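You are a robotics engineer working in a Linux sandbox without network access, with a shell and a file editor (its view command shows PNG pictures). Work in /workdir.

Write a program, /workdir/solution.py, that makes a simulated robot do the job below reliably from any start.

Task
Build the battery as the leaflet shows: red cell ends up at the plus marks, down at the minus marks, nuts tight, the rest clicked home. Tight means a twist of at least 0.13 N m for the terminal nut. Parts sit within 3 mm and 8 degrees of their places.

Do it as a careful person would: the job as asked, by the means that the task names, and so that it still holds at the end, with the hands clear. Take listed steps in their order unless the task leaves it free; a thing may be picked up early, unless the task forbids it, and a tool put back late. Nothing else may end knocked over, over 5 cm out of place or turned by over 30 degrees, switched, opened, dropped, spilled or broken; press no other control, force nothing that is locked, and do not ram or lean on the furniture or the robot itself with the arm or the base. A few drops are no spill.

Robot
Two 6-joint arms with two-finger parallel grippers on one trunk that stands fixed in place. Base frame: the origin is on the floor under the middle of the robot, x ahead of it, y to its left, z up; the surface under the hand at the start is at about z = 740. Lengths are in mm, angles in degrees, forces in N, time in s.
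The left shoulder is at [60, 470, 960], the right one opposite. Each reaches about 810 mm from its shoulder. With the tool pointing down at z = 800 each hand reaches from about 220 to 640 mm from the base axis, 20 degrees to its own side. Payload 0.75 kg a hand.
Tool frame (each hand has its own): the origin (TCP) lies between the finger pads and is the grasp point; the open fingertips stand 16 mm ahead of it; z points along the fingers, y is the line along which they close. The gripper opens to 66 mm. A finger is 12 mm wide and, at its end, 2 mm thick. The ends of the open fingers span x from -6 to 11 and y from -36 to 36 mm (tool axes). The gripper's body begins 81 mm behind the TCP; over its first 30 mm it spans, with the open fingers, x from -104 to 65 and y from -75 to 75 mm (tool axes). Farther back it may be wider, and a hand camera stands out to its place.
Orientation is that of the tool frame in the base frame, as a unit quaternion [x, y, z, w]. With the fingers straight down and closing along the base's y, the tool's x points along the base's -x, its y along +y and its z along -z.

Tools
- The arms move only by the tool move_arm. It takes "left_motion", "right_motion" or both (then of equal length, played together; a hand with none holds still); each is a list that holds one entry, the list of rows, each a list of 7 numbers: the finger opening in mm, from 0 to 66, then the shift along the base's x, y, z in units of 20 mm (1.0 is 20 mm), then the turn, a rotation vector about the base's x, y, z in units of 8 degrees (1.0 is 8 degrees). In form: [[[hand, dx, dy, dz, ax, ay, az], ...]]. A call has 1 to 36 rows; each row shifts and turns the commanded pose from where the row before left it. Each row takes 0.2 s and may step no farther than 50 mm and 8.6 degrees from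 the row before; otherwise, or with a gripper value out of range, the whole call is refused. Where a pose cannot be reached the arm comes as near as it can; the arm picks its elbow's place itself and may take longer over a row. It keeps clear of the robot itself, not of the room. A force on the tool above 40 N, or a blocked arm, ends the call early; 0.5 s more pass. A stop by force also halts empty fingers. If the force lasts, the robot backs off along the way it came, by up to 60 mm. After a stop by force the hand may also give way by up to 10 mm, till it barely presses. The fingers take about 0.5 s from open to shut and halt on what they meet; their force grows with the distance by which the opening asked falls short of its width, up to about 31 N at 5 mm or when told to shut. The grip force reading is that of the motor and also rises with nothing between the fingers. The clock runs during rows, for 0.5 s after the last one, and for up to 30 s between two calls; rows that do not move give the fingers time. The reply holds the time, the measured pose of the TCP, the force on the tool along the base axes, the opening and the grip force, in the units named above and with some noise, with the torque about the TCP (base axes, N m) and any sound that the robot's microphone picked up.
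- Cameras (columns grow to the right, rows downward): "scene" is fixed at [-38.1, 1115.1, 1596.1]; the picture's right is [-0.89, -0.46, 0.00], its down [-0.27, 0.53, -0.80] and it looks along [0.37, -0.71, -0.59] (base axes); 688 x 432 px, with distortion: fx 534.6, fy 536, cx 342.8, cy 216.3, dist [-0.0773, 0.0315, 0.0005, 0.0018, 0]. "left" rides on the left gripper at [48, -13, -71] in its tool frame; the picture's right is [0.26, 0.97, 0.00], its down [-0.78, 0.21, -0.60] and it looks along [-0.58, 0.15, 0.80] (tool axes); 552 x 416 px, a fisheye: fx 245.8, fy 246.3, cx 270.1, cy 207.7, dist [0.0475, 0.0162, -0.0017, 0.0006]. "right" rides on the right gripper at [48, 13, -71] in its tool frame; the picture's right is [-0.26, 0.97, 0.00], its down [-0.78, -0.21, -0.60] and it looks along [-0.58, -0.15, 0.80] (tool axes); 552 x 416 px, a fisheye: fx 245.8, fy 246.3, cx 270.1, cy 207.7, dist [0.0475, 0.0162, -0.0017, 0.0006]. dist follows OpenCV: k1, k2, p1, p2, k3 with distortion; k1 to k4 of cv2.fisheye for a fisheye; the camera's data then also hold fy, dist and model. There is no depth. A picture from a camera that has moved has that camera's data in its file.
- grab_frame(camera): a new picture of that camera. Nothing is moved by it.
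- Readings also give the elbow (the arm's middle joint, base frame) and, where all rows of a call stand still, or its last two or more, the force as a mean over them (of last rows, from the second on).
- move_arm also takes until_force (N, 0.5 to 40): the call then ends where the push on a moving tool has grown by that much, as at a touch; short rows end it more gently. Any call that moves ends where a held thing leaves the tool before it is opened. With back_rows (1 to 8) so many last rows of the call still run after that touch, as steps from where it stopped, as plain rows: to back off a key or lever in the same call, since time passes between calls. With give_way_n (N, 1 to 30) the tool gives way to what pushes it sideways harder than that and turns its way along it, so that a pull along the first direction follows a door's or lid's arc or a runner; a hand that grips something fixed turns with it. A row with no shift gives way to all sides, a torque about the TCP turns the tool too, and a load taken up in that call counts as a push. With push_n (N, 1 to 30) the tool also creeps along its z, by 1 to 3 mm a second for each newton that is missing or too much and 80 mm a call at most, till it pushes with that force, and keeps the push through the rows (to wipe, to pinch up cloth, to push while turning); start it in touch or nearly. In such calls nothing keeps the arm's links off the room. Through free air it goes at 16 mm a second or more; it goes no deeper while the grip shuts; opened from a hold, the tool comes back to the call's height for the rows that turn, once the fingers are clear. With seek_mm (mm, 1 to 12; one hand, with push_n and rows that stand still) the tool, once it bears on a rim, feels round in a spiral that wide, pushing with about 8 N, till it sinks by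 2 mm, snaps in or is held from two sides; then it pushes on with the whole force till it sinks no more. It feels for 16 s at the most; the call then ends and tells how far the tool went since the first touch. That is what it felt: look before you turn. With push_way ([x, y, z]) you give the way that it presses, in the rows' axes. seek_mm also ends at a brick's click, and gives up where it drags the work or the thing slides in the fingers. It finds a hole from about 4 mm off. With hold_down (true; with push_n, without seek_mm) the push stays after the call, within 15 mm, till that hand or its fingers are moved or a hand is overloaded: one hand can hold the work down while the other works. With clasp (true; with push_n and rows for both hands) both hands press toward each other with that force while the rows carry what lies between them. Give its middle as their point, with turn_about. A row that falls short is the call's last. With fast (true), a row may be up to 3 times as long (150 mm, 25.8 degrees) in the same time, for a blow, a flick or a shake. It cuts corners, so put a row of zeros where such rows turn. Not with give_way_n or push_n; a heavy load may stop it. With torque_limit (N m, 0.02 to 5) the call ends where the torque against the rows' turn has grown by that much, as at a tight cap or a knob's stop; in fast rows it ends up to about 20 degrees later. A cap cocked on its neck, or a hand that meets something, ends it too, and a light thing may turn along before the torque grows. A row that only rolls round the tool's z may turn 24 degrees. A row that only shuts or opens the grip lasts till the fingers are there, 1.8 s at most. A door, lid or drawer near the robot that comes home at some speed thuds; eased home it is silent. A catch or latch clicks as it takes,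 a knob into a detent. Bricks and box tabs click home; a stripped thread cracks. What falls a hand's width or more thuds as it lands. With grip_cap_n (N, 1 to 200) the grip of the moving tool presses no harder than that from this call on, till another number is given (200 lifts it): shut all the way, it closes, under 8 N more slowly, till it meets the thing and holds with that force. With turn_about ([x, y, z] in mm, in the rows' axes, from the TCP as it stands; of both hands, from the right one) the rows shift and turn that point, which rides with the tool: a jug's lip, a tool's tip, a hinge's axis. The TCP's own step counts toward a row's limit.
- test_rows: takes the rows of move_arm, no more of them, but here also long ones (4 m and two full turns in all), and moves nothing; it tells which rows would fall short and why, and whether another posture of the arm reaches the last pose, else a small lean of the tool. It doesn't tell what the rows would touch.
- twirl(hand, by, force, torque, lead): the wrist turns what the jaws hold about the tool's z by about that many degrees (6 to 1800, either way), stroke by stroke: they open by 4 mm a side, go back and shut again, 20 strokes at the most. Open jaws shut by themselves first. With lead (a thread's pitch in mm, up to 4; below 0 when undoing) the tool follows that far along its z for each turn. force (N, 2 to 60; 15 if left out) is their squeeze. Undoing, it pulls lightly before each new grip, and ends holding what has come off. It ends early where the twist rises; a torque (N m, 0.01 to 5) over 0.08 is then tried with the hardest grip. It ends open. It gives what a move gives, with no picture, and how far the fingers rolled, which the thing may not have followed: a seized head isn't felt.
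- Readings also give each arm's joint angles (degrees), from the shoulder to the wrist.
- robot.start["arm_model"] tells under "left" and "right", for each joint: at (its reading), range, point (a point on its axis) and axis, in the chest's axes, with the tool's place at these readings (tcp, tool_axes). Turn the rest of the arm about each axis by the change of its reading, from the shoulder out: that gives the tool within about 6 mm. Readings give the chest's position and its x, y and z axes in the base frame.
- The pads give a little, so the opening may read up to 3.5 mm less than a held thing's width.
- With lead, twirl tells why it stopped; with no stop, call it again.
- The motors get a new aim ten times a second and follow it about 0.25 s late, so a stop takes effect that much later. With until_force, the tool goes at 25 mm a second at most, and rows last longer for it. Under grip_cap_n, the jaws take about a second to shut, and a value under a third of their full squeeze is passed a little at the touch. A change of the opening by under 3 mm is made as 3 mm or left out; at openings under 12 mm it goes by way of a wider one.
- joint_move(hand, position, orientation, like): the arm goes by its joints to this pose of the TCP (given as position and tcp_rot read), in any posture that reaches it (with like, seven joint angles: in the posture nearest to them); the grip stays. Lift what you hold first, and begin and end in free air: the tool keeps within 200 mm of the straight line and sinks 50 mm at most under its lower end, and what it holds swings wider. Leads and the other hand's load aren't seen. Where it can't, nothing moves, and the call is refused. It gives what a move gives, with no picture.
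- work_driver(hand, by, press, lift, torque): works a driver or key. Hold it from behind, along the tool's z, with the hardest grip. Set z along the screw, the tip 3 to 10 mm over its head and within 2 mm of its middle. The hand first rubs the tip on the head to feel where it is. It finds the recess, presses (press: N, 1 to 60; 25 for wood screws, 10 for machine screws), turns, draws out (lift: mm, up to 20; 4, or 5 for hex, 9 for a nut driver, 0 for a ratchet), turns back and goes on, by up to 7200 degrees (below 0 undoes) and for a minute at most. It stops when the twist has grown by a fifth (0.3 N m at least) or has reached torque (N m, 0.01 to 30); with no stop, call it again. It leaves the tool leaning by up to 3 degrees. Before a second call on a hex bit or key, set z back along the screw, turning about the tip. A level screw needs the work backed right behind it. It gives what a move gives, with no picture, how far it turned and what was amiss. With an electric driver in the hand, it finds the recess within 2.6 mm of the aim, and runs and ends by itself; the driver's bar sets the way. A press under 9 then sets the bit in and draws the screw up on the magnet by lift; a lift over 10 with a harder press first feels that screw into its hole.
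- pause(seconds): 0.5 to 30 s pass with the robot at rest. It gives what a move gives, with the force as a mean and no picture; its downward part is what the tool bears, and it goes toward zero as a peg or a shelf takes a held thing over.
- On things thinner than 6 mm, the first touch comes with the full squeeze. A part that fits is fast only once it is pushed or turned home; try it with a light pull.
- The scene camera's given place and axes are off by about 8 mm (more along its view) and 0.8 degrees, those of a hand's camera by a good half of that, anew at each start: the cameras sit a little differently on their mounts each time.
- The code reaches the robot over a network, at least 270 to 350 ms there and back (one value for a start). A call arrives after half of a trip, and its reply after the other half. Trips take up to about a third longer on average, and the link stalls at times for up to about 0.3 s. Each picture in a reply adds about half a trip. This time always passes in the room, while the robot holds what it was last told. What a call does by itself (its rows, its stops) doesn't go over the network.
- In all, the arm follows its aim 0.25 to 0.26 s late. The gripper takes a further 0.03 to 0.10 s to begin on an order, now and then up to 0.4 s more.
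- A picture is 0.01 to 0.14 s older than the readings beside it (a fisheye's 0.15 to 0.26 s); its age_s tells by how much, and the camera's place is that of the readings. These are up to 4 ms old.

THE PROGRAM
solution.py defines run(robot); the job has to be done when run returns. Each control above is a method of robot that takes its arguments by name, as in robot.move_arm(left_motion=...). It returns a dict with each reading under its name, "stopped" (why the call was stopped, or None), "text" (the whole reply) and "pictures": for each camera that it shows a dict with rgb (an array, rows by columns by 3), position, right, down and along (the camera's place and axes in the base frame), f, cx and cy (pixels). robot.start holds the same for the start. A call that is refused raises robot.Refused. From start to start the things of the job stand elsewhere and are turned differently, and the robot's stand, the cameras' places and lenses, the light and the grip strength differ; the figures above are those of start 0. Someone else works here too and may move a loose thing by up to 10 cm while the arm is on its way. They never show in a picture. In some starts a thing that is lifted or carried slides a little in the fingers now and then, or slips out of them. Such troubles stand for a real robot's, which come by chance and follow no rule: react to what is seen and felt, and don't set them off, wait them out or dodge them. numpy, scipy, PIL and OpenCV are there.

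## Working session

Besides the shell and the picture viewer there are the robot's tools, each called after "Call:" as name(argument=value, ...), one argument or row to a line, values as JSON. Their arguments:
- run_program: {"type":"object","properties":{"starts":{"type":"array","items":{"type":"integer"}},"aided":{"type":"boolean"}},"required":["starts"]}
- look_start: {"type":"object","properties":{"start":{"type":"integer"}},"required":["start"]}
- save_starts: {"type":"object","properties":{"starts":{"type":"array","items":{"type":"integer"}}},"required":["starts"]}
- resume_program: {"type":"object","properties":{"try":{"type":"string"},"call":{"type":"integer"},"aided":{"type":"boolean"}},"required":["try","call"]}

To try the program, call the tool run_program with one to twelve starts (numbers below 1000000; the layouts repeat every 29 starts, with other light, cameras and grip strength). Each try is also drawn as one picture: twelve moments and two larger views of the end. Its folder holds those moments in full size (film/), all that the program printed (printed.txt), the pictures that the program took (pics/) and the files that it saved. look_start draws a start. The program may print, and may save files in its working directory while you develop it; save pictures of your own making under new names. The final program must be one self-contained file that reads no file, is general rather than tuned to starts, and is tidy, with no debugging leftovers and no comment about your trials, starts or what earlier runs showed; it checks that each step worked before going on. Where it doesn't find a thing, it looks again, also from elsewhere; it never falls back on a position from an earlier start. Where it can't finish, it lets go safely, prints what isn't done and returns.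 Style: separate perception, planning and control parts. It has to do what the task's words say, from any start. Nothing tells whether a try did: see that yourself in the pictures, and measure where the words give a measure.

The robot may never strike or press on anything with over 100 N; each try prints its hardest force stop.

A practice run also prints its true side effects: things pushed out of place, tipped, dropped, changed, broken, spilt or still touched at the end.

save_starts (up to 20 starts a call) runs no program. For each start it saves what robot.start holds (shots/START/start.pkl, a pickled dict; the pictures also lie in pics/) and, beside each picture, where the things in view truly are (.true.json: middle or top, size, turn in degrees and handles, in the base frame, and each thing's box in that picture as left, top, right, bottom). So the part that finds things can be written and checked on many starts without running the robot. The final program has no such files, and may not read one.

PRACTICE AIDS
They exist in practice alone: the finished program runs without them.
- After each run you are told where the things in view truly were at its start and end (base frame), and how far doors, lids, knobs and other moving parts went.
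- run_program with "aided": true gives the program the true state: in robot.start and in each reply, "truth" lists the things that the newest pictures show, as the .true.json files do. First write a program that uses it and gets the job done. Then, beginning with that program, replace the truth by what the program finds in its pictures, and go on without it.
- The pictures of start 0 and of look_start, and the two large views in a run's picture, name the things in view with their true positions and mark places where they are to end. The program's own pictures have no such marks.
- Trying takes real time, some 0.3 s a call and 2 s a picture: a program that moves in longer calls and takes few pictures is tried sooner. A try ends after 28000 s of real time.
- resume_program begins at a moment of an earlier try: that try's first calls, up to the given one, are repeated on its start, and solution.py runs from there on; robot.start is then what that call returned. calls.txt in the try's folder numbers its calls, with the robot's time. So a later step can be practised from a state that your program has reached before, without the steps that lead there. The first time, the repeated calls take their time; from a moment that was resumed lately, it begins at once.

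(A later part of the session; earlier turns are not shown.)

```bash
cd /workdir; cat src/30_parts.py src/40_calibration.py
```

```text
# ======================================================================================
# PERCEPTION 3: the parts' shapes. A part's frame lies in the middle of its underside as
# it is fitted; the housing's x points to the socket
# ======================================================================================

DECK = 44.0
ROWS = (-74.75, -49.0, -20.3, 5.4)
HOLES = [(x, y) for x in ROWS for y in (-12.85, 12.85)]
STUDS = (-61.85, -7.45)
STUD_TOP = 92.0
BLOCK_MIDDLE = sum(STUDS) / 2
FUSE_SLOT, BOARD_SLOT, SOCKET, SOCKET_TOP = 37.65, 58.45, 79.55, 55.2

HOUSING_SOLIDS = [Solid.box((-91, 91), (-27.5, 27.5), (0, DECK - 1)),
                  Solid.box((SOCKET - 4.4, SOCKET + 4.4), (-10, 10), (DECK, SOCKET_TOP)),
                  *(Solid.rod(x, 0, 4.5, (DECK, 63)) for x in STUDS),
                  *(Solid.rod(x, 0, 2.6, (63, STUD_TOP)) for x in STUDS)]
SPACER_LIPS = [Solid.box((end * 51.5, end * 53.5), (-25, 25), (7, 13)) for end in (-1, 1)]
DISC_SOLIDS = [Solid.rod(0, 0, 22.5, (0, 2)), Solid.rod(0, 0, 7.6, (2, 11))]
NUT_SOLIDS = [Solid.rod(0, 0, 9.5, (4, 14)), Solid.rod(0, 0, 6, (0, 4))]
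FUSE_SOLIDS = [Solid.box((-4.5, 4.5), (-14.5, 14.5), (0, 21.3)), Solid.box((-0.5, 0.5), (-12.5, 12.5), (-12.6, 0))]


def housing_shape(eye):
    edges = frame_edges((-91, 91), (-27.5, 27.5), DECK, "any", 5)
    for x, y in HOLES:
        edges += ring_edges(np.array([x, y, DECK - 0.8]), 10.97, "hole", 20)
    edges += frame_edges((FUSE_SLOT - 1.6, FUSE_SLOT + 1.6), (-12.95, 12.95), DECK - 0.8, "hole", 2.5)
    edges += frame_edges((BOARD_SLOT - 4.3, BOARD_SLOT + 4.3), (-16.4, 16.4), DECK - 0.8, "hole", 2.5)
    edges += box_edges(eye, (SOCKET - 4.4, SOCKET + 4.4), (-9.95, 9.95), (DECK, SOCKET_TOP), "amber", "bright")
    for x, y in itertools.product((-91, 91), (-27.5, 27.5)):
        edges += line_edges([x, y, 4], [x, y, DECK], [np.sign(x), np.sign(y), 0], "any", 5)
    return edges.unhidden(eye, HOUSING_SOLIDS)


def cell_shape(eye):
    steep = unit(eye - 35 * EZ)[2]
    edges = rod_sides(eye, 0, 0, 10.5, (8, 56), "any" if abs(steep) > 0.8 else "teal", 3)
    edges += rod_sides(eye, 0, 0, 10.5, (59, 69.5), "red") + rod_rim(eye, 69.4 * EZ, 10.5, 1, "red")
    edges += rod_rim(eye, 0.4 * EZ, 10.5, -1, "any" if steep < -0.3 else "teal", 18)
    band = ring_edges(58.3 * EZ, 10.5, "red", 20)
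    edges += Edges(band.points, band.along, -EZ, "red")[(unit(eye - band.points) * band.across).sum(1) > 0.12]
    if unit(eye - 70 * EZ)[2] > 0.3:
        edges += ring_edges(70.2 * EZ, 4.1, "red", 12, inward=True)
    if unit(eye)[2] < -0.3:
        edges += ring_edges(0 * EZ, 9.0, "bright", 24)
    return edges


def spacer_shape(eye):
    edges = box_edges(eye, (-56, 56), (-27.5, 27.5), (0, 7), "yellow", spacing=4)
    for x, y in HOLES:
        edges += bore_edges(eye, x - BLOCK_MIDDLE, y, 11.1, (0, 7), "yellow", 14)
    return edges.unhidden(eye, SPACER_LIPS, 0.6)


def disc_shape(eye):
    edges = rod_edges(eye, 22.5, (0, 2), "orange", 36) + rod_edges(eye, 7.6, (2, 11), "dark", 20)
    return edges.unhidden(eye, DISC_SOLIDS)


def nut_shape(eye):
    edges = rod_edges(eye, 9.5, (4, 14), "yellow", 24, "bright")
    for z, up in ((14, 1), (0, -1)):
        if unit(eye - z * EZ)[2] * up > 0.3:
            edges += ring_edges(z * EZ, 2.55, "hole", 10)
    return edges


def cover_shape(eye):
    return box_edges(eye, (-56, 56), (-27.5, 27.5), (0, 30), "blue", spacing=3)


def fuse_shape(eye):
    edges = box_edges(eye, (-4.5, 4.5), (-14.4, 14.4), (0, 21.3), "orange", spacing=1.5)
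    for ys in ((-12.5, -4.5), (4.5, 12.5)):
        blade = box_edges(eye, (-0.5, 0.5), ys, (-12.6, 0), "steel", spacing=1.5)
        edges += blade[blade.points[:, 2] < -1.5]
    return edges.unhidden(eye, FUSE_SOLIDS[:1])


def board_shape(eye):
    edges = box_edges(eye, (-3.9, 3.9), (-16, 16), (0, 42), "green")
    if unit(eye - 42 * EZ)[2] > 0.3:
        edges = edges[edges.points[:, 2] > 30]
        for y in (-10.7, -3.6, 3.6, 10.7):
            edges += frame_edges((-1.9, 1.9), (y - 1.9, y + 1.9), 42.2, "white", 1.8)
    return edges


def cap_shape(eye):
    return box_edges(eye, (-7, 7), (-12.3, 12.3), (0, 15.8), "red", spacing=1.5)


Mark = collections.namedtuple("Mark", "colour least most height")
Pinch = collections.namedtuple("Pinch", "point axis width leans cost")
STEEP, ANY_LEAN = range(-60, 61, 10), range(-180, 180, 15)
UPRIGHT, UPSIDE_DOWN, ON_FACE, ON_EDGE = np.eye(3), turn(EX * 180), turn(EY * 90), turn(EX * 90)


class Kind:
    """A kind of part.

    marks are its blobs as seen from afar (areas in mm2). rests are the ways in which it may be
    found, the usual one first, each with the cost of putting it down that way. A pinch is a place
    where the fingers can take it, the axis along which they close and the angles by which the hand
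    may lean about that axis.
    """

    def __init__(self, name, shape, solids, marks, rests, pinches, is_round=False, tilts=False):
        self.name, self.shape, self.solids, self.marks = name, shape, solids, marks
        self.pinches, self.is_round, self.tilts = pinches, is_round, tilts
        self.corners = np.vstack([solid.corners for solid in solids])
        self.middle = (self.corners.min(0) + self.corners.max(0)) / 2
        self.radius = np.linalg.norm(self.corners - self.middle, axis=1).max()
        self.twins = [flat_pose((0, 0, 0), yaw) for yaw in range(0, 360, 15 if is_round else 180)]
        self.rests = [(pose([*(-rot @ self.middle)[:2], -(self.corners @ rot[2]).min()], rot), cost)
                      for rot, cost in rests]

    def bottom(self, frame):
        return carry(frame, self.corners)[:, 2].min()


def pinches_along(xs, z, leans):
    return [Pinch((x, 0, z), EY, 55, leans, abs(x) * 0.04) for x in xs]


HOUSING = Kind("housing", housing_shape, HOUSING_SOLIDS, [Mark("slate", 3000, 22000, 30)], [(UPRIGHT, 0)],
               pinches_along((-70, -45, -20, 0, 20, 45, 70), 24, STEEP))
HOUSING.twins = HOUSING.twins[:1]
CELL = Kind("cell", cell_shape, [Solid.rod(0, 0, 10.5, (0, 70))],
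            [Mark("red", 200, 700, 70), Mark("teal", 600, 1700, 12)], [(UPRIGHT, 0), (UPSIDE_DOWN, 0), (ON_FACE, 20)],
            [Pinch((0, 0, 61), EY, 21, range(-90, 91, 15), 0), Pinch((0, 0, 9), EY, 21, range(90, 271, 15), 0)],
            is_round=True)
SPACER = Kind("spacer", spacer_shape, [Solid.box((-56, 56), (-27.5, 27.5), (0, 7)), *SPACER_LIPS],
              [Mark("yellow", 1500, 7000, 12)], [(UPRIGHT, 0)], pinches_along((-40, -20, 0, 20, 40), 5, STEEP), tilts=True)
DISC = Kind("disc", disc_shape, DISC_SOLIDS, [Mark("orange", 750, 2000, 4)], [(UPRIGHT, 0)],
            [Pinch((0, 0, 8), EY, 15, STEEP, 0)], is_round=True, tilts=True)
NUT = Kind("nut", nut_shape, NUT_SOLIDS, [Mark("yellow", 170, 560, 12)], [(UPRIGHT, 0), (UPSIDE_DOWN, 6), (ON_FACE, 6)],
           [Pinch((0, 0, 9), EY, 19, ANY_LEAN, 0)], is_round=True)
COVER = Kind("cover", cover_shape, [Solid.box((-56, 56), (-27.5, 27.5), (0, 30))], [Mark("blue", 3500, 11000, 24)],
             [(UPRIGHT, 0)], pinches_along((-40, -20, 0, 20, 40), 16, STEEP))
FUSE = Kind("fuse", fuse_shape, FUSE_SOLIDS, [Mark("orange", 330, 900, 6)], [(ON_FACE, 0), (UPRIGHT, math.inf)],
            [Pinch((0, 0, 13), EY, 29, range(-140, 141, 10), 0), Pinch((0, 0, 15), EX, 9, STEEP, 0)])
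BOARD = Kind("board", board_shape, [Solid.box((-3.9, 3.9), (-16, 16), (0, 42))], [Mark("green", 120, 1400, 32)],
             [(UPRIGHT, 20), (ON_FACE, 0)], [Pinch((0, 0, 35), EX, 7.8, STEEP, 0), Pinch((0, 0, 33), EY, 32, ANY_LEAN, 1)])
CAP = Kind("cap", cap_shape, [Solid.box((-7, 7), (-12.3, 12.3), (0, 15.8))], [Mark("red", 200, 800, 11)], [(UPRIGHT, 0)],
           [Pinch((0, 0, 10), EY, 24.6, STEEP, 0), Pinch((0, 0, 10), EX, 14, STEEP, 0.5)])
LOOSE_KINDS = (CELL, SPACER, DISC, NUT, COVER, FUSE, BOARD, CAP)


class Seat:
    """A part's place in the housing.

    The part first meets the rest when it is travel above that place, is let go release above it
    and is pushed home with push newtons, by a hand that leans most_lean at the most.
    """

    def __init__(self, name, kind, at, travel, push, rot=UPRIGHT, release=0, most_lean=45):
        self.name, self.kind, self.pose = name, kind, pose(at, rot)
        self.travel, self.push, self.release, self.most_lean = travel, push, release, most_lean


SEATS = [
    *(Seat("plus cell", CELL, (x, y, 4), DECK - 4, 0, release=14) for x, y in HOLES if x in ROWS[0::2]),
    *(Seat("minus cell", CELL, (x, y, 74), DECK - 4, 0, UPSIDE_DOWN, 14) for x, y in HOLES if x in ROWS[1::2]),
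    Seat("spacer", SPACER, (BLOCK_MIDDLE, 0, 64), STUD_TOP - 64, 10),
    *(Seat("disc", DISC, (x, 0, 74), STUD_TOP - 74, 10) for x in STUDS),
    *(Seat("nut", NUT, (x, 0, 85), STUD_TOP - 85, 0, most_lean=4) for x in STUDS),
    Seat("cover", COVER, (BLOCK_MIDDLE, 0, 73), 26, 20),
    Seat("fuse", FUSE, (FUSE_SLOT, 0, DECK), 12.6, 20, most_lean=56),
    Seat("board", BOARD, (BOARD_SLOT, 0, 26), DECK - 26, 20),
    Seat("cap", CAP, (SOCKET, 0, DECK), SOCKET_TOP - DECK, 20),
]


# ======================================================================================
# PERCEPTION 4: the motors' offsets, found from sightings of the housing
# ======================================================================================

OFFSET_SPREAD = np.array([0.7, 0.7, 0.7, 2.5, 2.5, 2.5])
MODEL_SPREAD = np.array([0.8, 0.8, 0.8, 0.4, 0.4, 0.3])


class Calibration:
    """Kalman filter for both arms' joint offsets and for the housing's x, y and heading on the table."""

    def __init__(self):
        self.state = np.zeros(15)
        self.covariance = np.diag(np.r_[OFFSET_SPREAD, OFFSET_SPREAD, 0, 0, 0]**2)

    @staticmethod
    def part(side):
        return slice(0, 6) if side == "left" else slice(6, 12)

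    def offsets(self, side):
        return self.state[self.part(side)].copy()

    def doubt(self, side):
        """Rough variances of the hand's place and turn."""
        variances = self.covariance.diagonal()[self.part(side)]
        return np.array([60 * variances[1:3].sum(), variances[3:5].mean()])

    @property
    def housing(self):
        return flat_pose([*self.state[12:14], TABLE], self.state[14])

    def put_housing(self, frame, spread=100.0):
        self.state[12:] = [*frame[:2, 3], heading(frame[:3, 0])]
        self.covariance[12:], self.covariance[:, 12:] = 0, 0
        self.loosen(spread)

    def loosen(self, spread):
        self.covariance[12:, 12:] += np.eye(3) * spread**2

    def update(self, side, motors, seen, covariance):
        """Takes in the housing's pose in the tool frame, seen at these motor readings."""
        def miss(state):
            frame = inverse(flat_pose([*state[12:14], TABLE], state[14]))
            frame = frame @ forward(side, motors + state[self.part(side)]) @ seen
            return np.r_[frame[:3, 3], turn_vector(frame[:3, :3])]

        noise, state = 3 * covariance + np.diag(MODEL_SPREAD**2), self.state
        for _ in range(3):
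            now = miss(state)
            slopes = np.column_stack([(miss(state + 0.01 * axis) - now) / 0.01 for axis in np.eye(15)])
            gain = self.covariance @ slopes.T @ np.linalg.inv(slopes @ self.covariance @ slopes.T + noise)
            state = self.state - gain @ (now + slopes @ (self.state - state))
        self.state, self.covariance = state, self.covariance - gain @ slopes @ self.covariance
```

```bash
cd /workdir; cat src/45_survey.py src/48_scene.py src/50_planning.py
```

```text
# ======================================================================================
# PERCEPTION 5: what lies where on the table, and where there is room
# ======================================================================================

TABLE_X, TABLE_Y = (185.0, 800.0), (-640.0, 680.0)
TALLEST = 105
# Nothing of a colour stands higher than this above the table
COLOUR_HEIGHTS = {"teal": 76, "red": 76, "green": 46, "yellow": 38, "blue": 33, "orange": 26, "white": 16, "mat": 0}
Blob = collections.namedtuple("Blob", "colour pixel size on_mat whole")


class Glance:
    """What is kept of a picture: its coloured blobs and, for each pixel, how high the thing there can be."""

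    def __init__(self, view, known=()):
        masks = {colour: (likeness(view.hsv, colour) > 0.5).astype(np.uint8) for colour in [*COLOUR_HEIGHTS, "slate"]}
        heights = np.full(view.rgb.shape[:2], TALLEST, np.uint8)
        for colour, height in COLOUR_HEIGHTS.items():
            heights[masks[colour] > 0] = height
        self.heights = cv2.dilate(cv2.medianBlur(heights, 5), np.ones((3, 3), np.uint8))
        hidden = cv2.morphologyEx((view.hsv[2] < 0.24).astype(np.uint8), cv2.MORPH_OPEN, np.ones((13, 13), np.uint8))
        self.blobs = [blob for colour, mask in masks.items() if colour not in ("white", "mat")
                      for blob in self.find_blobs(colour, mask, masks["mat"], hidden)]
        if self.blobs and known:
            floor = view.on_level([blob.pixel for blob in self.blobs], TABLE)
            behind = np.any([solid.hides(view.eye[:3, 3], floor, 4) for solid in known], 0)
            self.blobs = list(itertools.compress(self.blobs, ~behind))
        self.view = view.without_picture()

    @staticmethod
    def find_blobs(colour, mask, mat, hidden):
        if colour == "slate":
            mask = cv2.morphologyEx(mask, cv2.MORPH_OPEN, np.ones((2, 2), np.uint8))
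        joined = cv2.morphologyEx(mask, cv2.MORPH_CLOSE, np.ones((5, 5) if colour == "slate" else (3, 3), np.uint8))
        count, labels, stats, middles = cv2.connectedComponentsWithStats(joined)
        for label in range(1, count):
            x, y, w, h, size = stats[label]
            if size >= 14:
                window = np.s_[max(y - 6, 0):y + h + 6, max(x - 6, 0):x + w + 6]
                blob = (labels[window] == label).astype(np.uint8)
                rim = cv2.dilate(blob, np.ones((11, 11), np.uint8)) > blob
                cut = min(x, y) < 2 or x + w > mask.shape[1] - 2 or y + h > mask.shape[0] - 2
                yield Blob(colour, middles[label], size, mat[window][rim].mean() > 0.1,
                           not cut and hidden[window][rim].mean() < 0.06)

    def shows_free(self, points):
        pixels = self.view.project(points)
        columns, rows = np.clip(np.round(pixels).astype(int), 0, self.view.size - 1).T
        return self.view.inside(pixels) & (points[:, 2] - TABLE > self.heights[rows, columns])

    def spots(self, mark):
        """Each blob that suits a mark, with its place and the uncertainty of that."""
        for blob in self.blobs:
            if blob.colour == mark.colour:
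                at = self.view.on_level([blob.pixel], TABLE + mark.height)[0]
                ray = at - self.view.eye[:3, 3]
                area = blob.size * (norm(ray) / self.view.focal[0])**2
                if (TABLE_X[0] < at[0] < TABLE_X[1] and TABLE_Y[0] < at[1] < TABLE_Y[1] and -ray[2] > 0.45 * norm(ray)
                        and mark.least * (1 if blob.whole else 0.4) < area < mark.most):
                    yield blob, at, (4 + 0.02 * norm(ray)**2 / -ray[2] + 0.1 * math.sqrt(area)) * (2 - blob.whole)


class Table:
    """All glances at the table so far."""

    def __init__(self):
        self.glances = []

    def free(self, points):
        """Which points some picture shows to be in free air."""
        free = points[:, 2] - TABLE > TALLEST
        for glance in reversed(self.glances):
            if free.all():
                break
            free[~free] = glance.shows_free(points[~free])
        return free

    def candidates(self, kind):
        """Places where such a part seems to lie, with how well the pictures agree on each, best first."""
        found = []
        for rank, mark in enumerate(kind.marks):
            spots = sorted(((spread, index, blob, at) for index, glance in enumerate(self.glances)
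                            for blob, at, spread in glance.spots(mark)), key=lambda spot: spot[0])
            while spots:
                near = [norm(at - spots[0][3]) < spots[0][0] + spread for spread, _, _, at in spots]
                group = list(itertools.compress(spots, near))
                spots = [spot for spot, taken in zip(spots, near) if not taken]
                at = np.average([spot[3] for spot in group], 0, [spot[0]**-2 for spot in group])
                seen = {spot[1] for spot in group}
                against = [index for index, glance in enumerate(self.glances)
                           if index not in seen and glance.shows_free(at[None] - mark.height * 0.4 * EZ)[0]]
                votes = min(len(seen), 3) + any(spot[2].on_mat for spot in group) - 1.5 * rank
                found.append((votes - min(len(against), 3), at))
        return sorted(found, key=lambda candidate: -candidate[0])

    def forget(self, kind, at, radius):
        for glance, mark in itertools.product(self.glances, kind.marks):
            gone = [id(blob) for blob, place, spread in glance.spots(mark) if norm((place - at)[:2]) < radius + spread]
            glance.blobs = [blob for blob in glance.blobs if id(blob) not in gone]


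# ======================================================================================
# PERCEPTION 6: exact poses of parts on the table, in the hand and in the housing
# ======================================================================================

VIEW_SPREAD = np.diag([1.5, 1.5, 1.5, 0.7, 0.7, 0.7])**2


def merit(fit):
    return fit.support + 0.001 * min(fit.found, 100)


def find_part(view, kind, spot, reach=16.0):
    """The best fit of a part around a spot of the table, however it rests."""
    step = 2.0 + kind.radius / 60
    shifts = grid(step, reach * EX, reach * EY)
    fits = []
    for rest, _ in kind.rests:
        period = 1 if kind.is_round and abs(rest[2, 2]) > 0.5 else 360
        period = 180 if period == 360 and len(kind.twins) == 2 and abs(rest[2, 2]) > 0.5 else period
        frames = [flat_pose([*spot[:2], TABLE + lift], yaw) @ rest for lift in ((0, 12) if kind.tilts else (0,))
                  for yaw in np.arange(0, period, min(12, 350 / kind.radius))]
        starts = [scan(view, kind.shape, frames, shifts)[1]]
        if kind.tilts:
            middle = carry(starts[0], kind.middle)
            frames = [turned_about(starts[0], turn(bearing(way) * tilt), middle)
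                      for way in range(0, 360, 45) for tilt in (10, 20)]
            starts.append(scan(view, kind.shape, frames, grid(2, 4 * EX, 4 * EY, 4 * EZ))[1])
        for start in starts:
            tilt = 10 if kind.tilts else 2.5
            spread = spread_about(start, carry(start, kind.middle), (10, 10, 8), (tilt, tilt, 10))
            fits.append(fit_pose([(view, kind.shape)], start, spread, reaches=(8, 5, 3, 2)))
    return max(fits, key=merit)


def refit(view, kind, fit):
    """Takes one more view of a part that is thought to lie still."""
    start = scan(view, kind.shape, [fit.pose], grid(1.5, 6 * EX, 6 * EY))[1]
    return fit_pose([(view, kind.shape)], start, fit.covariance + VIEW_SPREAD, fit.pose)


def levelled(kind, fit):
    """The pose set straight if the part seems to rest on a level surface, and on the table if near that."""
    frame, middle = fit.pose, carry(fit.pose, kind.middle)
    up = max((sign * axis for axis in frame[:3, :3].T for sign in (-1, 1)), key=lambda axis: axis[2])
    if kind.is_round and abs(frame[2, 2]) < 0.1:
        return turned_about(frame, turn_onto(frame[:3, 2], frame[:3, 2] * [1, 1, 0]), middle)
    return turned_about(frame, turn_onto(up, EZ), middle) if angle_between(up, EZ) < 5 else frame


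def fit_in_hand(view, tool, load):
    """The pose of a held part in the tool's frame. Between the pads it can only slide and swing."""
    shape, expect = load.kind.shape, tool @ load.pose
    spread = spread_about(load.pose, TIP, (1.5, 0.3, 1.5), (1.0, 2.0, 0.8))
    fit = fit_pose([(view, shape)], expect, spread)
    if not fit.good(0.75):
        frames = [tool @ turned_about(load.pose, turn(EY * swing), TIP) for swing in range(-30, 31, 6)]
        start = scan(view, shape, frames, grid(1.5, 10 * tool[:3, 0], 10 * tool[:3, 2]))[1]
        slid = fit_pose([(view, shape)], start, spread_about(load.pose, TIP, (5, 0.4, 5), (2, 15, 1.5)), expect)
        fit = slid if merit(slid) > merit(fit) + 0.12 else fit
    fit.pose = inverse(tool) @ fit.pose
    return fit


class Scene:
    """What is known: the table, the motors' offsets, the housing's pose and the parts in it."""

    def __init__(self):
        self.table, self.calibration = Table(), Calibration()
        self.fitted, self.laid = [], []

    @property
    def housing(self):
        return self.calibration.housing

    def bodies(self):
        return [(HOUSING, pose())] + [(seat.kind, seat.pose) for seat in self.fitted]

    def assembly_solids(self):
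        return [solid for kind, frame in self.bodies() for solid in placed(kind.solids, self.housing @ frame)]

    def laid_solids(self):
        return [solid for kind, frame in self.laid for solid in placed(kind.solids, frame)]

    def assembly_shape(self, eye):
        solids = [placed(kind.solids, frame) for kind, frame in self.bodies()]
        edges = Edges()
        for index, (kind, frame) in enumerate(self.bodies()):
            others = itertools.chain(*solids[:index], *solids[index + 1:])
            edges += kind.shape(carry(inverse(frame), eye)).moved(frame).unhidden(eye, others, 0.7)
        return edges

    def fit_housing(self, view, reach=0.0, swing=0.0, others=()):
        """Fits the housing with the parts in it, within so many mm and degrees of where it was."""
        start = self.housing
        if reach:
            frames = [start @ flat_pose((0, 0, 0), yaw) for yaw in np.arange(-swing, swing + 1, 4)]
            start = scan(view, self.assembly_shape, frames, grid(2.5, reach * EX, reach * EY), others)[1]
        shift, spin = np.sqrt(self.calibration.doubt(view.side)) + [2.0, 0.7]
        spread = [shift + 3, shift + 3, shift, spin, spin, spin + 3]
        return fit_pose([(view, self.assembly_shape)], start, spread, reaches=(8, 5, 3, 2), others=others)


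# ======================================================================================
# PLANNING 1: holds, stances and routes of the hands
# ======================================================================================

SAFE_HEIGHT = TALLEST + 12
TRUNK_FRONT, TRUNK_TOP = 192.0, 852.0
MEETING_POINT = np.array([370.0, 0.0, 975.0])
PASS_COST, PUT_DOWN_COST = 5.0, 10.0
OTHER = {"left": "right", "right": "left"}

Hold = collections.namedtuple("Hold", "tool width cost")
Stance = collections.namedtuple("Stance", "cost side hold tool opening")
Passing = collections.namedtuple("Passing", "cost frame hold")
NO_STANCE = Stance(math.inf, None, None, None, None)


def cheapest(options, default=NO_STANCE):
    return min(options, key=lambda option: option.cost, default=default)


def tips_at(point, rot):
    return pose(point - rot @ TIP, rot)


@functools.cache
def holds_of(kind):
    """The tool's poses in a part's frame from which it can take the part."""
    holds = []
    for pinch in kind.pinches:
        for lean, roll in itertools.product(pinch.leans, (0, 180) if len(kind.twins) == 1 else (0,)):
            rot = turn(pinch.axis * lean) @ turn_onto(EY, pinch.axis) @ DOWN @ turn(EZ * roll)
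            tool = tips_at(pinch.point + rot[:, 2] * (4 - 2.5 * abs(math.sin(math.radians(2 * lean)))), rot)
            body = [solid.distance(carry(inverse(tool), kind.corners)).min() for solid in HAND_BODY]
            if min(body) > 6:
                holds.append(Hold(tool, pinch.width, pinch.cost))
    return holds


def strain(side, tool):
    """How awkward a pose is for an arm; infinite if it cannot take the pose and lift from it."""
    span = max(norm(wrist_of(side, tool) + lift * EZ) for lift in (0, 35))
    if span > LONGEST_SPAN - 3:
        return math.inf
    if tool[0, 3] < TRUNK_FRONT + 200:
        x, _, z = carry(tool, hand_points(50)).T
        if ((x < TRUNK_FRONT) & (z < TRUNK_TOP)).any():
            return math.inf
    q = joints_for(side, tool)
    if not within_limits(q + 4) or not within_limits(q - 4) or q[4] < 12 or span < 200:
        return math.inf
    return (0.05 * max(span - 540, 0) + 0.02 * max(300 - span, 0) + 0.1 * max(30 - q[4], 0)
            + 0.02 * max(abs(q[3]) - 60, 0) + 0.004 * abs(q[5]))


class Room:
    """Tells how crowded the hand would be: by known solids, and by what the pictures do not show to be free."""

    def __init__(self, table, solids, own=()):
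        self.table, self.solids, self.own = table, list(solids), list(own)

    def blocked(self, points):
        unknown = np.flatnonzero(points[:, 2] < TABLE + TALLEST)
        unknown = unknown[distance_to(self.solids + self.own, points[unknown]) > 3]
        blocked = np.zeros(len(points), bool)
        blocked[unknown] = ~self.table.free(points[unknown] + 2 * EZ)
        return blocked

    def crowding(self, tools, opening):
        hand = hand_points(round(opening))
        points = np.concatenate([carry(tool, hand) for tool in tools])
        clearance = np.minimum(distance_to(self.solids, points), points[:, 2] - TABLE + 2).reshape(len(tools), -1)
        clearance = (clearance - 0.06 * (TIP[2] - hand[:, 2])).min(1)
        cost = np.where(clearance < 0, math.inf, 0.7 * np.maximum(3 - clearance, 0))
        possible = np.repeat(clearance >= 0, len(hand))
        blocked = np.zeros(len(points))
        blocked[possible] = self.blocked(points[possible])
        return cost + 0.8 * blocked.reshape(len(tools), -1).sum(1)


def best_stance(side, hold, frames, room, spares):
    """The best way for an arm to have a hold on a part at one of these poses, its fingers open by a spare."""
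    tools = [tool for tool in (frame @ hold.tool for frame in frames) if tool[2, 2] < -0.45 and abs(tool[2, 1]) < 0.45]
    costs = np.array([strain(side, tool) + 0.04 * angle_between(tool[:3, 2], -EZ) + hold.cost for tool in tools])
    tools, costs = list(itertools.compress(tools, costs < math.inf)), costs[costs < math.inf]
    options = []
    for rank, spare in enumerate(spares if tools else ()):
        opening = min(hold.width + spare, OPEN)
        totals = costs + room.crowding(tools, opening) + rank
        options.append(Stance(totals.min(), side, hold, tools[totals.argmin()], opening))
    return cheapest(options)


def twins_at(kind, frame):
    return [frame @ twin for twin in kind.twins]


def hands_clash(first, second):
    """Whether two hands with these holds on one part come too near each other, open or shut."""
    for (one, other), spare in itertools.product(((first, second), (second, first)), (0, 12)):
        points = carry(inverse(other.tool) @ one.tool, hand_points(round(one.width + spare)))
        if (distance_to(finger_solids(other.width), points).min() < 1.5 or distance_to(HAND_BODY, points).min() < 15):
            return True
    return False


def best_meeting(side, kind, hold, other_hold):
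    """The best pose in the air at which the other hand can take a part over, and its hold."""
    options = []
    for twin in kind.twins[::3] if kind.is_round else kind.twins:
        second = other_hold._replace(tool=twin @ other_hold.tool)
        ways = hold.tool[:3, 2], second.tool[:3, 2]
        if angle_between(*ways) < 115 or hands_clash(hold, second):
            continue
        middle = (hold.tool[:3, 3] + second.tool[:3, 3]) / 2
        for roll in range(0, 360, 30):
            rot = turn(EY * roll) @ turn_onto(ways[0] - ways[1], -SIGN[side] * EY)
            frame = pose(MEETING_POINT - rot @ middle, rot)
            cost = 0.02 * (180 - angle_between(*ways))
            for who, tool in ((side, frame @ hold.tool), (OTHER[side], frame @ second.tool)):
                cost += strain(who, tool) + 3 * max(tool[2, 2], 0) + 0.02 * kind.radius * abs(tool[2, 0])
            options.append(Passing(cost, frame, second))
    return cheapest(options, Passing(math.inf, None, None))


class Ways:
    """The ways on to a seat from a hold: straight there, or through the other hand."""

    def __init__(self, seat, housing, room):
        self.seat, self.room = seat, room
        self.frames = twins_at(seat.kind, shifted(housing @ seat.pose, seat.release * EZ))
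        self.ends = {side: sorted((self.direct(side, hold) for hold in holds_of(seat.kind)), key=lambda end: end.cost)
                     for side in SIDES}

    def direct(self, side, hold):
        lean = angle_between((self.frames[0] @ hold.tool)[:3, 2], -EZ)
        if lean > self.seat.most_lean:
            return NO_STANCE
        stance = best_stance(side, hold, self.frames, self.room, (6,))
        return stance._replace(cost=stance.cost + 0.04 * lean)

    def passing(self, side, hold):
        options = []
        for end in self.ends[OTHER[side]][:3]:
            if end.cost < math.inf:
                meeting = best_meeting(side, self.seat.kind, hold, end.hold)
                options.append(meeting._replace(cost=meeting.cost + end.cost + PASS_COST))
        return cheapest(options, Passing(math.inf, None, None))

    def cost(self, side, hold):
        direct = self.direct(side, hold).cost
        if direct < PASS_COST:
            return direct
        return min(direct, self.passing(side, hold).cost, PUT_DOWN_COST + put_down_cost(self.seat.kind, hold))


def put_down_cost(kind, hold):
    """The cost of the best rest in which a hand with this hold can put a part on the table."""
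    return min([cost for rest, cost in kind.rests for twin in kind.twins
                if (rest @ twin @ hold.tool)[2, 2] < -0.69 and abs((rest @ twin @ hold.tool)[2, 1]) < 0.1] + [math.inf])


def plan_pick(kind, frame, room, onward):
    """The best stance for taking a part; onward(side, hold) is the cost of what follows."""
    stances = [best_stance(side, hold, twins_at(kind, frame), room, (14, 9))
               for side in SIDES for hold in holds_of(kind)]
    best = NO_STANCE
    for stance in sorted(stances, key=lambda stance: stance.cost):
        if stance.cost < best.cost:
            best = cheapest([best, stance._replace(cost=stance.cost + onward(stance.side, stance.hold))])
    return best


def plan_touch(point, room, sides=SIDES):
    """The best stance for the shut fingertips on a point, from above."""
    frames = [flat_pose(point + 4 * EZ, yaw) for yaw in range(0, 360, 15)]
    holds = [Hold(tips_at(0 * EZ, turn(EY * lean) @ DOWN), 0, 0.05 * abs(lean)) for lean in (0, -15, 15, -30, 30, -45, 45)]
    stance = cheapest(best_stance(side, hold, frames, room, (0,)) for side in sides for hold in holds)
    return stance._replace(tool=shifted(stance.tool, -4 * EZ)) if stance.side else stance


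def raised(side, tool, outline):
    """The pose lifted until the hand and its load clear everything on the table."""
    return within_reach(side, shifted(tool, max(TABLE + SAFE_HEIGHT - carry(tool, outline)[:, 2].min(), 0) * EZ))


def plan_route(side, q, target, outline):
    """Joint angles up to the safe height, across and straight down to a pose."""
    start, path = forward(side, q), [q]
    if raised(side, start, outline)[2, 3] > start[2, 3] + 3:
        path += straight_path(side, q, raised(side, start, outline), 25)
    above = raised(side, target, outline)
    for q in joint_path(side, path[-1], joints_for(side, above)):
        path.append(joints_for(side, raised(side, forward(side, q), outline), q))
    if above[2, 3] > target[2, 3] + 0.5:
        path += straight_path(side, path[-1], target, 25)
    return path[1:]


def plan_view(side, mount, q, target, outline, before=(), distance=185.0):
    """A safe pose from which the hand's camera sees a point, unlike the camera's poses before."""
    options = []
    for lean, roll, slant in itertools.product((0, 15, 30, 45), range(0, 360, 45), (18, 28)):
        rot = turn(EZ * heading(target - SHOULDER[side])) @ turn(-EY * lean) @ DOWN @ turn(EZ * roll)
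        ray = rot @ turn(-EY * slant) @ unit([0, 0.1 * SIGN[side], 1])
        if ray[2] > -0.5:
            continue
        tool = pose(target - ray * distance - rot @ mount[:3, 3], rot)
        back = max(TABLE + SAFE_HEIGHT - carry(tool, outline)[:, 2].min(), 0) / -ray[2]
        tool = shifted(tool, -ray * back)
        cost = (0.3 * strain(side, tool) + 0.02 * back + 0.05 * max(angle_between(ray, -EZ) - 22, 0) + 0.01 * lean
                + 0.004 * np.abs(joints_for(side, tool) - q).max() + 0.02 * slant)
        for eye in before:
            cost += 0.1 * max(35 - angle_between(ray, target - eye[:3, 3]), 0)
            cost += 0.03 * max(70 - norm(gap(eye, tool @ mount)[1]), 0)
        options.append(Stance(cost, side, None, tool, OPEN))
    return cheapest(options)
```

```bash
cd /workdir; cat src/55_layout.py src/60_arm_control.py
```

```text
# ======================================================================================
# PLANNING 2: where to build, and where to put a part down
# ======================================================================================

PLAN_STEP = 5.0
PLAN_ORIGIN = np.array([150.0, -600.0])
PLAN_SIZE = (100, 241)


def outline_of(kind, frame):
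    """Points all over what a part covers of the table."""
    low, high = kind.corners.min(0), kind.corners.max(0)
    spans = [np.linspace(a, b, 2 + int(b - a) // 12) for a, b in zip(low, high)]
    points = carry(frame, list(itertools.product(*spans)))
    return np.unique(np.round(points[:, :2]), axis=0)


class FloorPlan:
    """A map of the table with the distance from each place to what is not known to be free."""

    def __init__(self, room, ignore=(), avoid=()):
        cells = np.indices(PLAN_SIZE).reshape(2, -1).T * PLAN_STEP + PLAN_ORIGIN
        points = np.column_stack([cells, np.full(len(cells), TABLE + 3)])
        free = room.table.free(points) | (distance_to(room.own, points) < 12)
        for at, radius in ignore:
            free |= np.linalg.norm(cells - at[:2], axis=1) < radius
        free &= (distance_to(room.solids + list(avoid), points) > 0) & (cells[:, 0] > TABLE_X[0])
        free = cv2.morphologyEx(free.reshape(PLAN_SIZE).astype(np.uint8), cv2.MORPH_CLOSE, np.ones((2, 2), np.uint8))
        self.cells = cells
        self.distances = cv2.distanceTransform(np.pad(free, 1), cv2.DIST_L2, 5)[1:-1, 1:-1] * PLAN_STEP

    def clearance(self, points):
        index = np.clip(np.round((points[..., :2] - PLAN_ORIGIN) / PLAN_STEP).astype(int), 0, np.array(PLAN_SIZE) - 1)
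        return self.distances[index[..., 0], index[..., 1]]


def footprint(frame, margin):
    return Solid.box((-91 - margin, 91 + margin), (-27.5 - margin, 27.5 + margin), (-5, TALLEST)).moved(frame)


def reach_cost(frame, sides):
    """How hard the seats are to reach with the housing at a pose; sides tells which arm brings each kind."""
    cost = 0.0
    for seat in SEATS:
        at = carry(frame, seat.pose[:3, 3])
        distances = {side: norm((at - SHOULDER[side])[:2]) for side in SIDES}
        distance = max(distances.values()) if seat.kind not in sides else distances[sides[seat.kind]]
        cost += 0.01 * max(distance - 500, 0) + 0.06 * max(distance - 555, 0) + 0.2 * max(TRUNK_FRONT + 62 - at[0], 0)
    from_socket = angle_between(-frame[:3, 0], (frame[:3, 3] - SHOULDER[sides.get(FUSE, "right")]) * [1, 1, 0])
    return cost + 0.06 * max(from_socket - 65, 0)


def building_sites(plan, loose, sides):
    """Poses for the housing within reach of both arms, best first, with the loose parts that lie in the way."""
    sites = []
    for yaw in range(0, 360, 15):
        outline = outline_of(HOUSING, flat_pose((0, 0, 0), yaw))
        for x, y in itertools.product(range(270, 400, 10), range(-80, 81, 10)):
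            clearance = plan.clearance(outline + [x, y]).min()
            if clearance < 10:
                continue
            frame = flat_pose((x, y, TABLE), yaw)
            gaps = [np.linalg.norm(outline + [x, y] - at[:2], axis=1).min() - kind.radius * 0.7 for kind, at in loose]
            in_way = [part for part, room in zip(loose, gaps) if room < 25]
            cost = (reach_cost(frame, sides) + 0.06 * max(35 - clearance, 0) + 3 * len(in_way)
                    + 0.03 * sum(50 - room for room in gaps if 25 <= room < 50))
            sites.append((cost, frame, in_way))
    return sorted(sites, key=lambda site: site[0])


def plan_put_down(side, kind, hold, room, plan, sides=SIDES):
    """A stance for setting a held part on a free spot, within easy reach of these arms."""
    rests = [(rest @ twin, cost) for rest, cost in kind.rests for twin in kind.twins
             if (rest @ twin @ hold.tool)[2, 2] < -0.69 and abs((rest @ twin @ hold.tool)[2, 1]) < 0.1]
    if not rests:
        return NO_STANCE
    rest = min(rests, key=lambda option: option[1] + (option[0] @ hold.tool)[2, 2])[0]
    distances = np.max([np.linalg.norm(plan.cells - SHOULDER[who][:2], axis=1) for who in sides], 0)
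    spare = plan.distances.ravel() - kind.radius
    costs = (0.01 * np.abs(distances - 420) + 0.1 * np.maximum(distances - 560, 0) + 0.1 * np.maximum(35 - spare, 0)
             + 0.1 * np.maximum(300 - plan.cells[:, 0], 0) + np.where(spare < 5, math.inf, 0))
    options = []
    for _ in range(5):
        spot, cost = plan.cells[costs.argmin()], costs.min()
        frames = [flat_pose([*spot, TABLE], yaw) @ rest for yaw in range(0, 360, 15)]
        stance = best_stance(side, hold, frames, room, (10,))
        options.append(stance._replace(cost=stance.cost + cost))
        costs[np.linalg.norm(plan.cells - spot, axis=1) < 40] = math.inf
    return cheapest(options)


# ======================================================================================
# CONTROL 1: the arms
# ======================================================================================

ROW_SHIFT, ROW_TURN, MOST_ROWS = 20.0, 8.0, 36
LIGHT_JOINTS = [0, 3, 4, 5]
JOINT_STIFFNESS = np.array([0.75, 4.6, 4.0, 1.4, 0.65, 0.18])  # N m a degree

Load = collections.namedtuple("Load", "kind pose width")


def give_of(side, q):
    """How far each joint's command lies from its reading at rest (sag), and the friction around that."""
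    load = max(0.0, (norm(arm_frames(side, q)[1][3, :2] - SHOULDER[side][:2]) - 110) / 285)
    return np.array([0, -load, -0.38, 0, -0.1, 0]), np.array([0.24, 0.2 + 0.34 * load, 0.36, 0.12, 0.1, 0.16])


def strain_for(side, q, force, point):
    """How far each joint's command must lie beyond the joint for a point of the tool to exert a force."""
    tool, points, axes = arm_frames(side, q)
    return np.cross(axes, carry(tool, point) - points) @ force / 1000 / JOINT_STIFFNESS


class Trouble(Exception):
    """A step did not work."""


class Arm:
    """One arm. Poses given to it and taken from it are true ones: the motors' offsets are allowed for.

    Each joint rests short of its command by its sag and, against the way it last went, by its friction.
    The commanded pose (aim) is adrift after a call that was stopped or that moved the hand by itself.
    """

    def __init__(self, rig, side):
        self.rig, self.side = rig, side
        self.mount, self.mat = nominal_mount(side), None
        self.offsets, self.bias, self.strain = np.zeros(6), np.zeros(6), np.zeros(6)
        self.opening, self.load, self.parked, self.adrift = OPEN, None, False, True
        self.read(rig.reply)
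        self.aim = self.reading

    def read(self, reply):
        def value(name):
            return np.array(reply[f"{self.side}_{name}"], float)

        self.reading = pose(value("position"), Rotation.from_quat(value("tcp_rot")).as_matrix())
        flip = -SIGN[self.side]
        self.told = value("joint angles")
        told = self.told[[0, 1, 3, 4, 5, 6]] * [flip, 1, 1, flip, 1, flip]
        solved = joints_for(self.side, self.reading, told)
        self.motors = told if np.abs(solved - told).max() > 1.5 else solved
        self.width = float(value("grip_width"))
        self.force = value("mean force" if f"{self.side}_mean force" in reply else "force")
        self.moment = value("moment")

    @property
    def joints(self):
        return self.motors + self.offsets

    @property
    def tool(self):
        return forward(self.side, self.joints)

    @property
    def outline(self):
        """Points of the hand and its load, in the tool's frame."""
        points = hand_points(round(self.width))
        return np.vstack([points, carry(self.load.pose, self.load.kind.corners)]) if self.load else points

    @property
    def hold(self):
        return Hold(inverse(self.load.pose), self.load.width + 1, 0)

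    def load_solids(self):
        return placed(self.load.kind.solids, self.tool @ self.load.pose) if self.load else []

    def lead(self):
        """By how much each joint's command lies beyond its reading, less the sag and the strain."""
        commanded = joints_for(self.side, self.aim, self.motors)
        return commanded - self.motors - give_of(self.side, self.joints)[0] - self.bias - self.strain

    def commands(self, path, exact, strain):
        """Commanded poses that make the joints follow a path in spite of sag and friction.

        The motors ignore a very short last step, so an exact path ends with a swing of the
        command that stays within the shoulder's friction.
        """
        last, aims = self.joints, []
        way = np.clip(self.lead() / give_of(self.side, last)[1], -1, 1)
        for q, extra in zip(path, np.linspace(self.strain, strain, len(path) + 1)[1:]):
            moving = np.abs(q - last) > 0.05
            way, last = np.where(moving, np.sign(q - last), way), np.where(moving, q, last)
            sag, friction = give_of(self.side, q)
            aims.append(q - self.offsets + sag + self.bias + way * friction + extra)
        if exact:
            aims.insert(-1, aims[-1] - np.eye(6)[1] * math.copysign(2 * friction[1], way[1]))
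            aims.insert(-2, aims[-1])
        return [forward(self.side, q) for q in aims]

    def rows(self, poses, still):
        rows, last = [], self.aim
        for frame in poses:
            shift, spin = gap(last, frame)
            count = max(1, math.ceil(norm(shift) / 49), math.ceil(norm(spin) / 8.5))
            rows += [[self.opening, *(shift / count / ROW_SHIFT), *(spin / count / ROW_TURN)]] * count
            last = frame
        rows += [[self.opening] + [0] * 6] * still
        return [[float(x) for x in row] for row in rows]

    def lose_aim(self):
        self.aim, self.strain, self.adrift = self.reading, np.zeros(6), True

    def send(self, poses, still=0, **options):
        """Plays the commanded poses; tells whether they all ran."""
        rows = self.rows(poses, still)
        calls = math.ceil(len(rows) / MOST_ROWS)
        for part in np.array_split(np.array(rows), calls):
            reply = self.rig.call("move_arm", **{f"{self.side}_motion": [part.tolist()]}, **options)
            if reply["stopped"] or "out of reach" in reply["text"]:
                self.lose_aim()
                return False
        self.aim = poses[-1] if poses else self.aim
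        return True

    def follow(self, path, free=True, still=0, force=(0, 0, 0), point=TIP, **options):
        """Goes along a joint path, by its end exerting a force. In free air it learns from where it comes to rest."""
        strain = strain_for(self.side, path[-1], np.array(force, float), point)
        aims = self.commands(path, free, strain)
        self.strain, self.parked = strain, False
        done = self.send(aims, still, **options)
        if done and free and not self.adrift:
            lead, friction = self.lead(), give_of(self.side, self.joints)[1]
            self.bias = np.clip(self.bias + lead - np.clip(lead, -friction, friction), -1, 1)
        return done

    def line_to(self, target, step=30.0):
        return straight_path(self.side, self.joints, target, step)

    def bear(self, force, point=TIP, rows=6):
        """Stays where it is and brings its downward push to so many newtons."""
        return self.follow([self.joints] * rows, False, 2, -force * EZ, point)

    def settle(self, target, within=0.7, point=TIP, way=-EZ, tries=3):
        """Goes straight to a pose in free air, and puts a point of the tool exactly on its line along way."""
        across = np.eye(3) - 0.8 * np.outer(way, way)
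        for _ in range(tries):
            tool = self.tool
            off, spin = carry(target, point) - carry(tool, point), gap(tool, target)[1]
            if norm(across @ off) < within and norm(spin) < 0.3 + within:
                break
            if not self.follow(self.line_to(target, 20)):
                raise Trouble(f"the {self.side} hand was stopped")

    def grip(self, opening):
        self.opening = float(np.clip(opening, 0, OPEN))
        self.send([], 1)
        return self.width

    def look(self, blinds=True):
        picture = self.rig.robot.grab_frame(camera=self.side)["pictures"][self.side]
        mat = mat_colour(picture["rgb"])
        if mat is not None:
            self.mat = mat if self.mat is None else 0.7 * self.mat + 0.3 * mat
        tool = self.tool
        return View(picture, tool @ self.mount, MAT_COLOUR if self.mat is None else self.mat,
                    placed(finger_solids(self.width), tool) if blinds else (), self.side, self.motors)

    def sync(self):
        """Makes the commanded pose a known one again; the hand must be in free air."""
        frame = within_reach(self.side, forward(self.side, self.motors + give_of(self.side, self.joints)[0]))
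        self.rig.call("joint_move", hand=self.side, position=frame[:3, 3].tolist(),
                      orientation=Rotation.from_matrix(frame[:3, :3]).as_quat().tolist(), like=self.told.tolist())
        self.aim, self.adrift = frame, False

    def find_camera(self):
        shots = []
        for opening in (22, 45, OPEN):
            self.opening = opening
            self.send([], 3)
            shots.append((self.look(), self.width))
        mount = find_mount(self.side, shots)
        if mount is not None:
            self.mount = mount
        return mount is not None


class Rig:
    """The robot with its two arms, its last reply and the number of clicks heard."""

    def __init__(self, robot):
        self.robot, self.reply, self.clicks = robot, robot.start, 0
        self.arms = {side: Arm(self, side) for side in SIDES}

    def call(self, name, **arguments):
        self.reply = getattr(self.robot, name)(**arguments)
        self.clicks += "click" in self.reply["text"]
        for arm in self.arms.values():
            arm.read(self.reply)
        return self.reply
```

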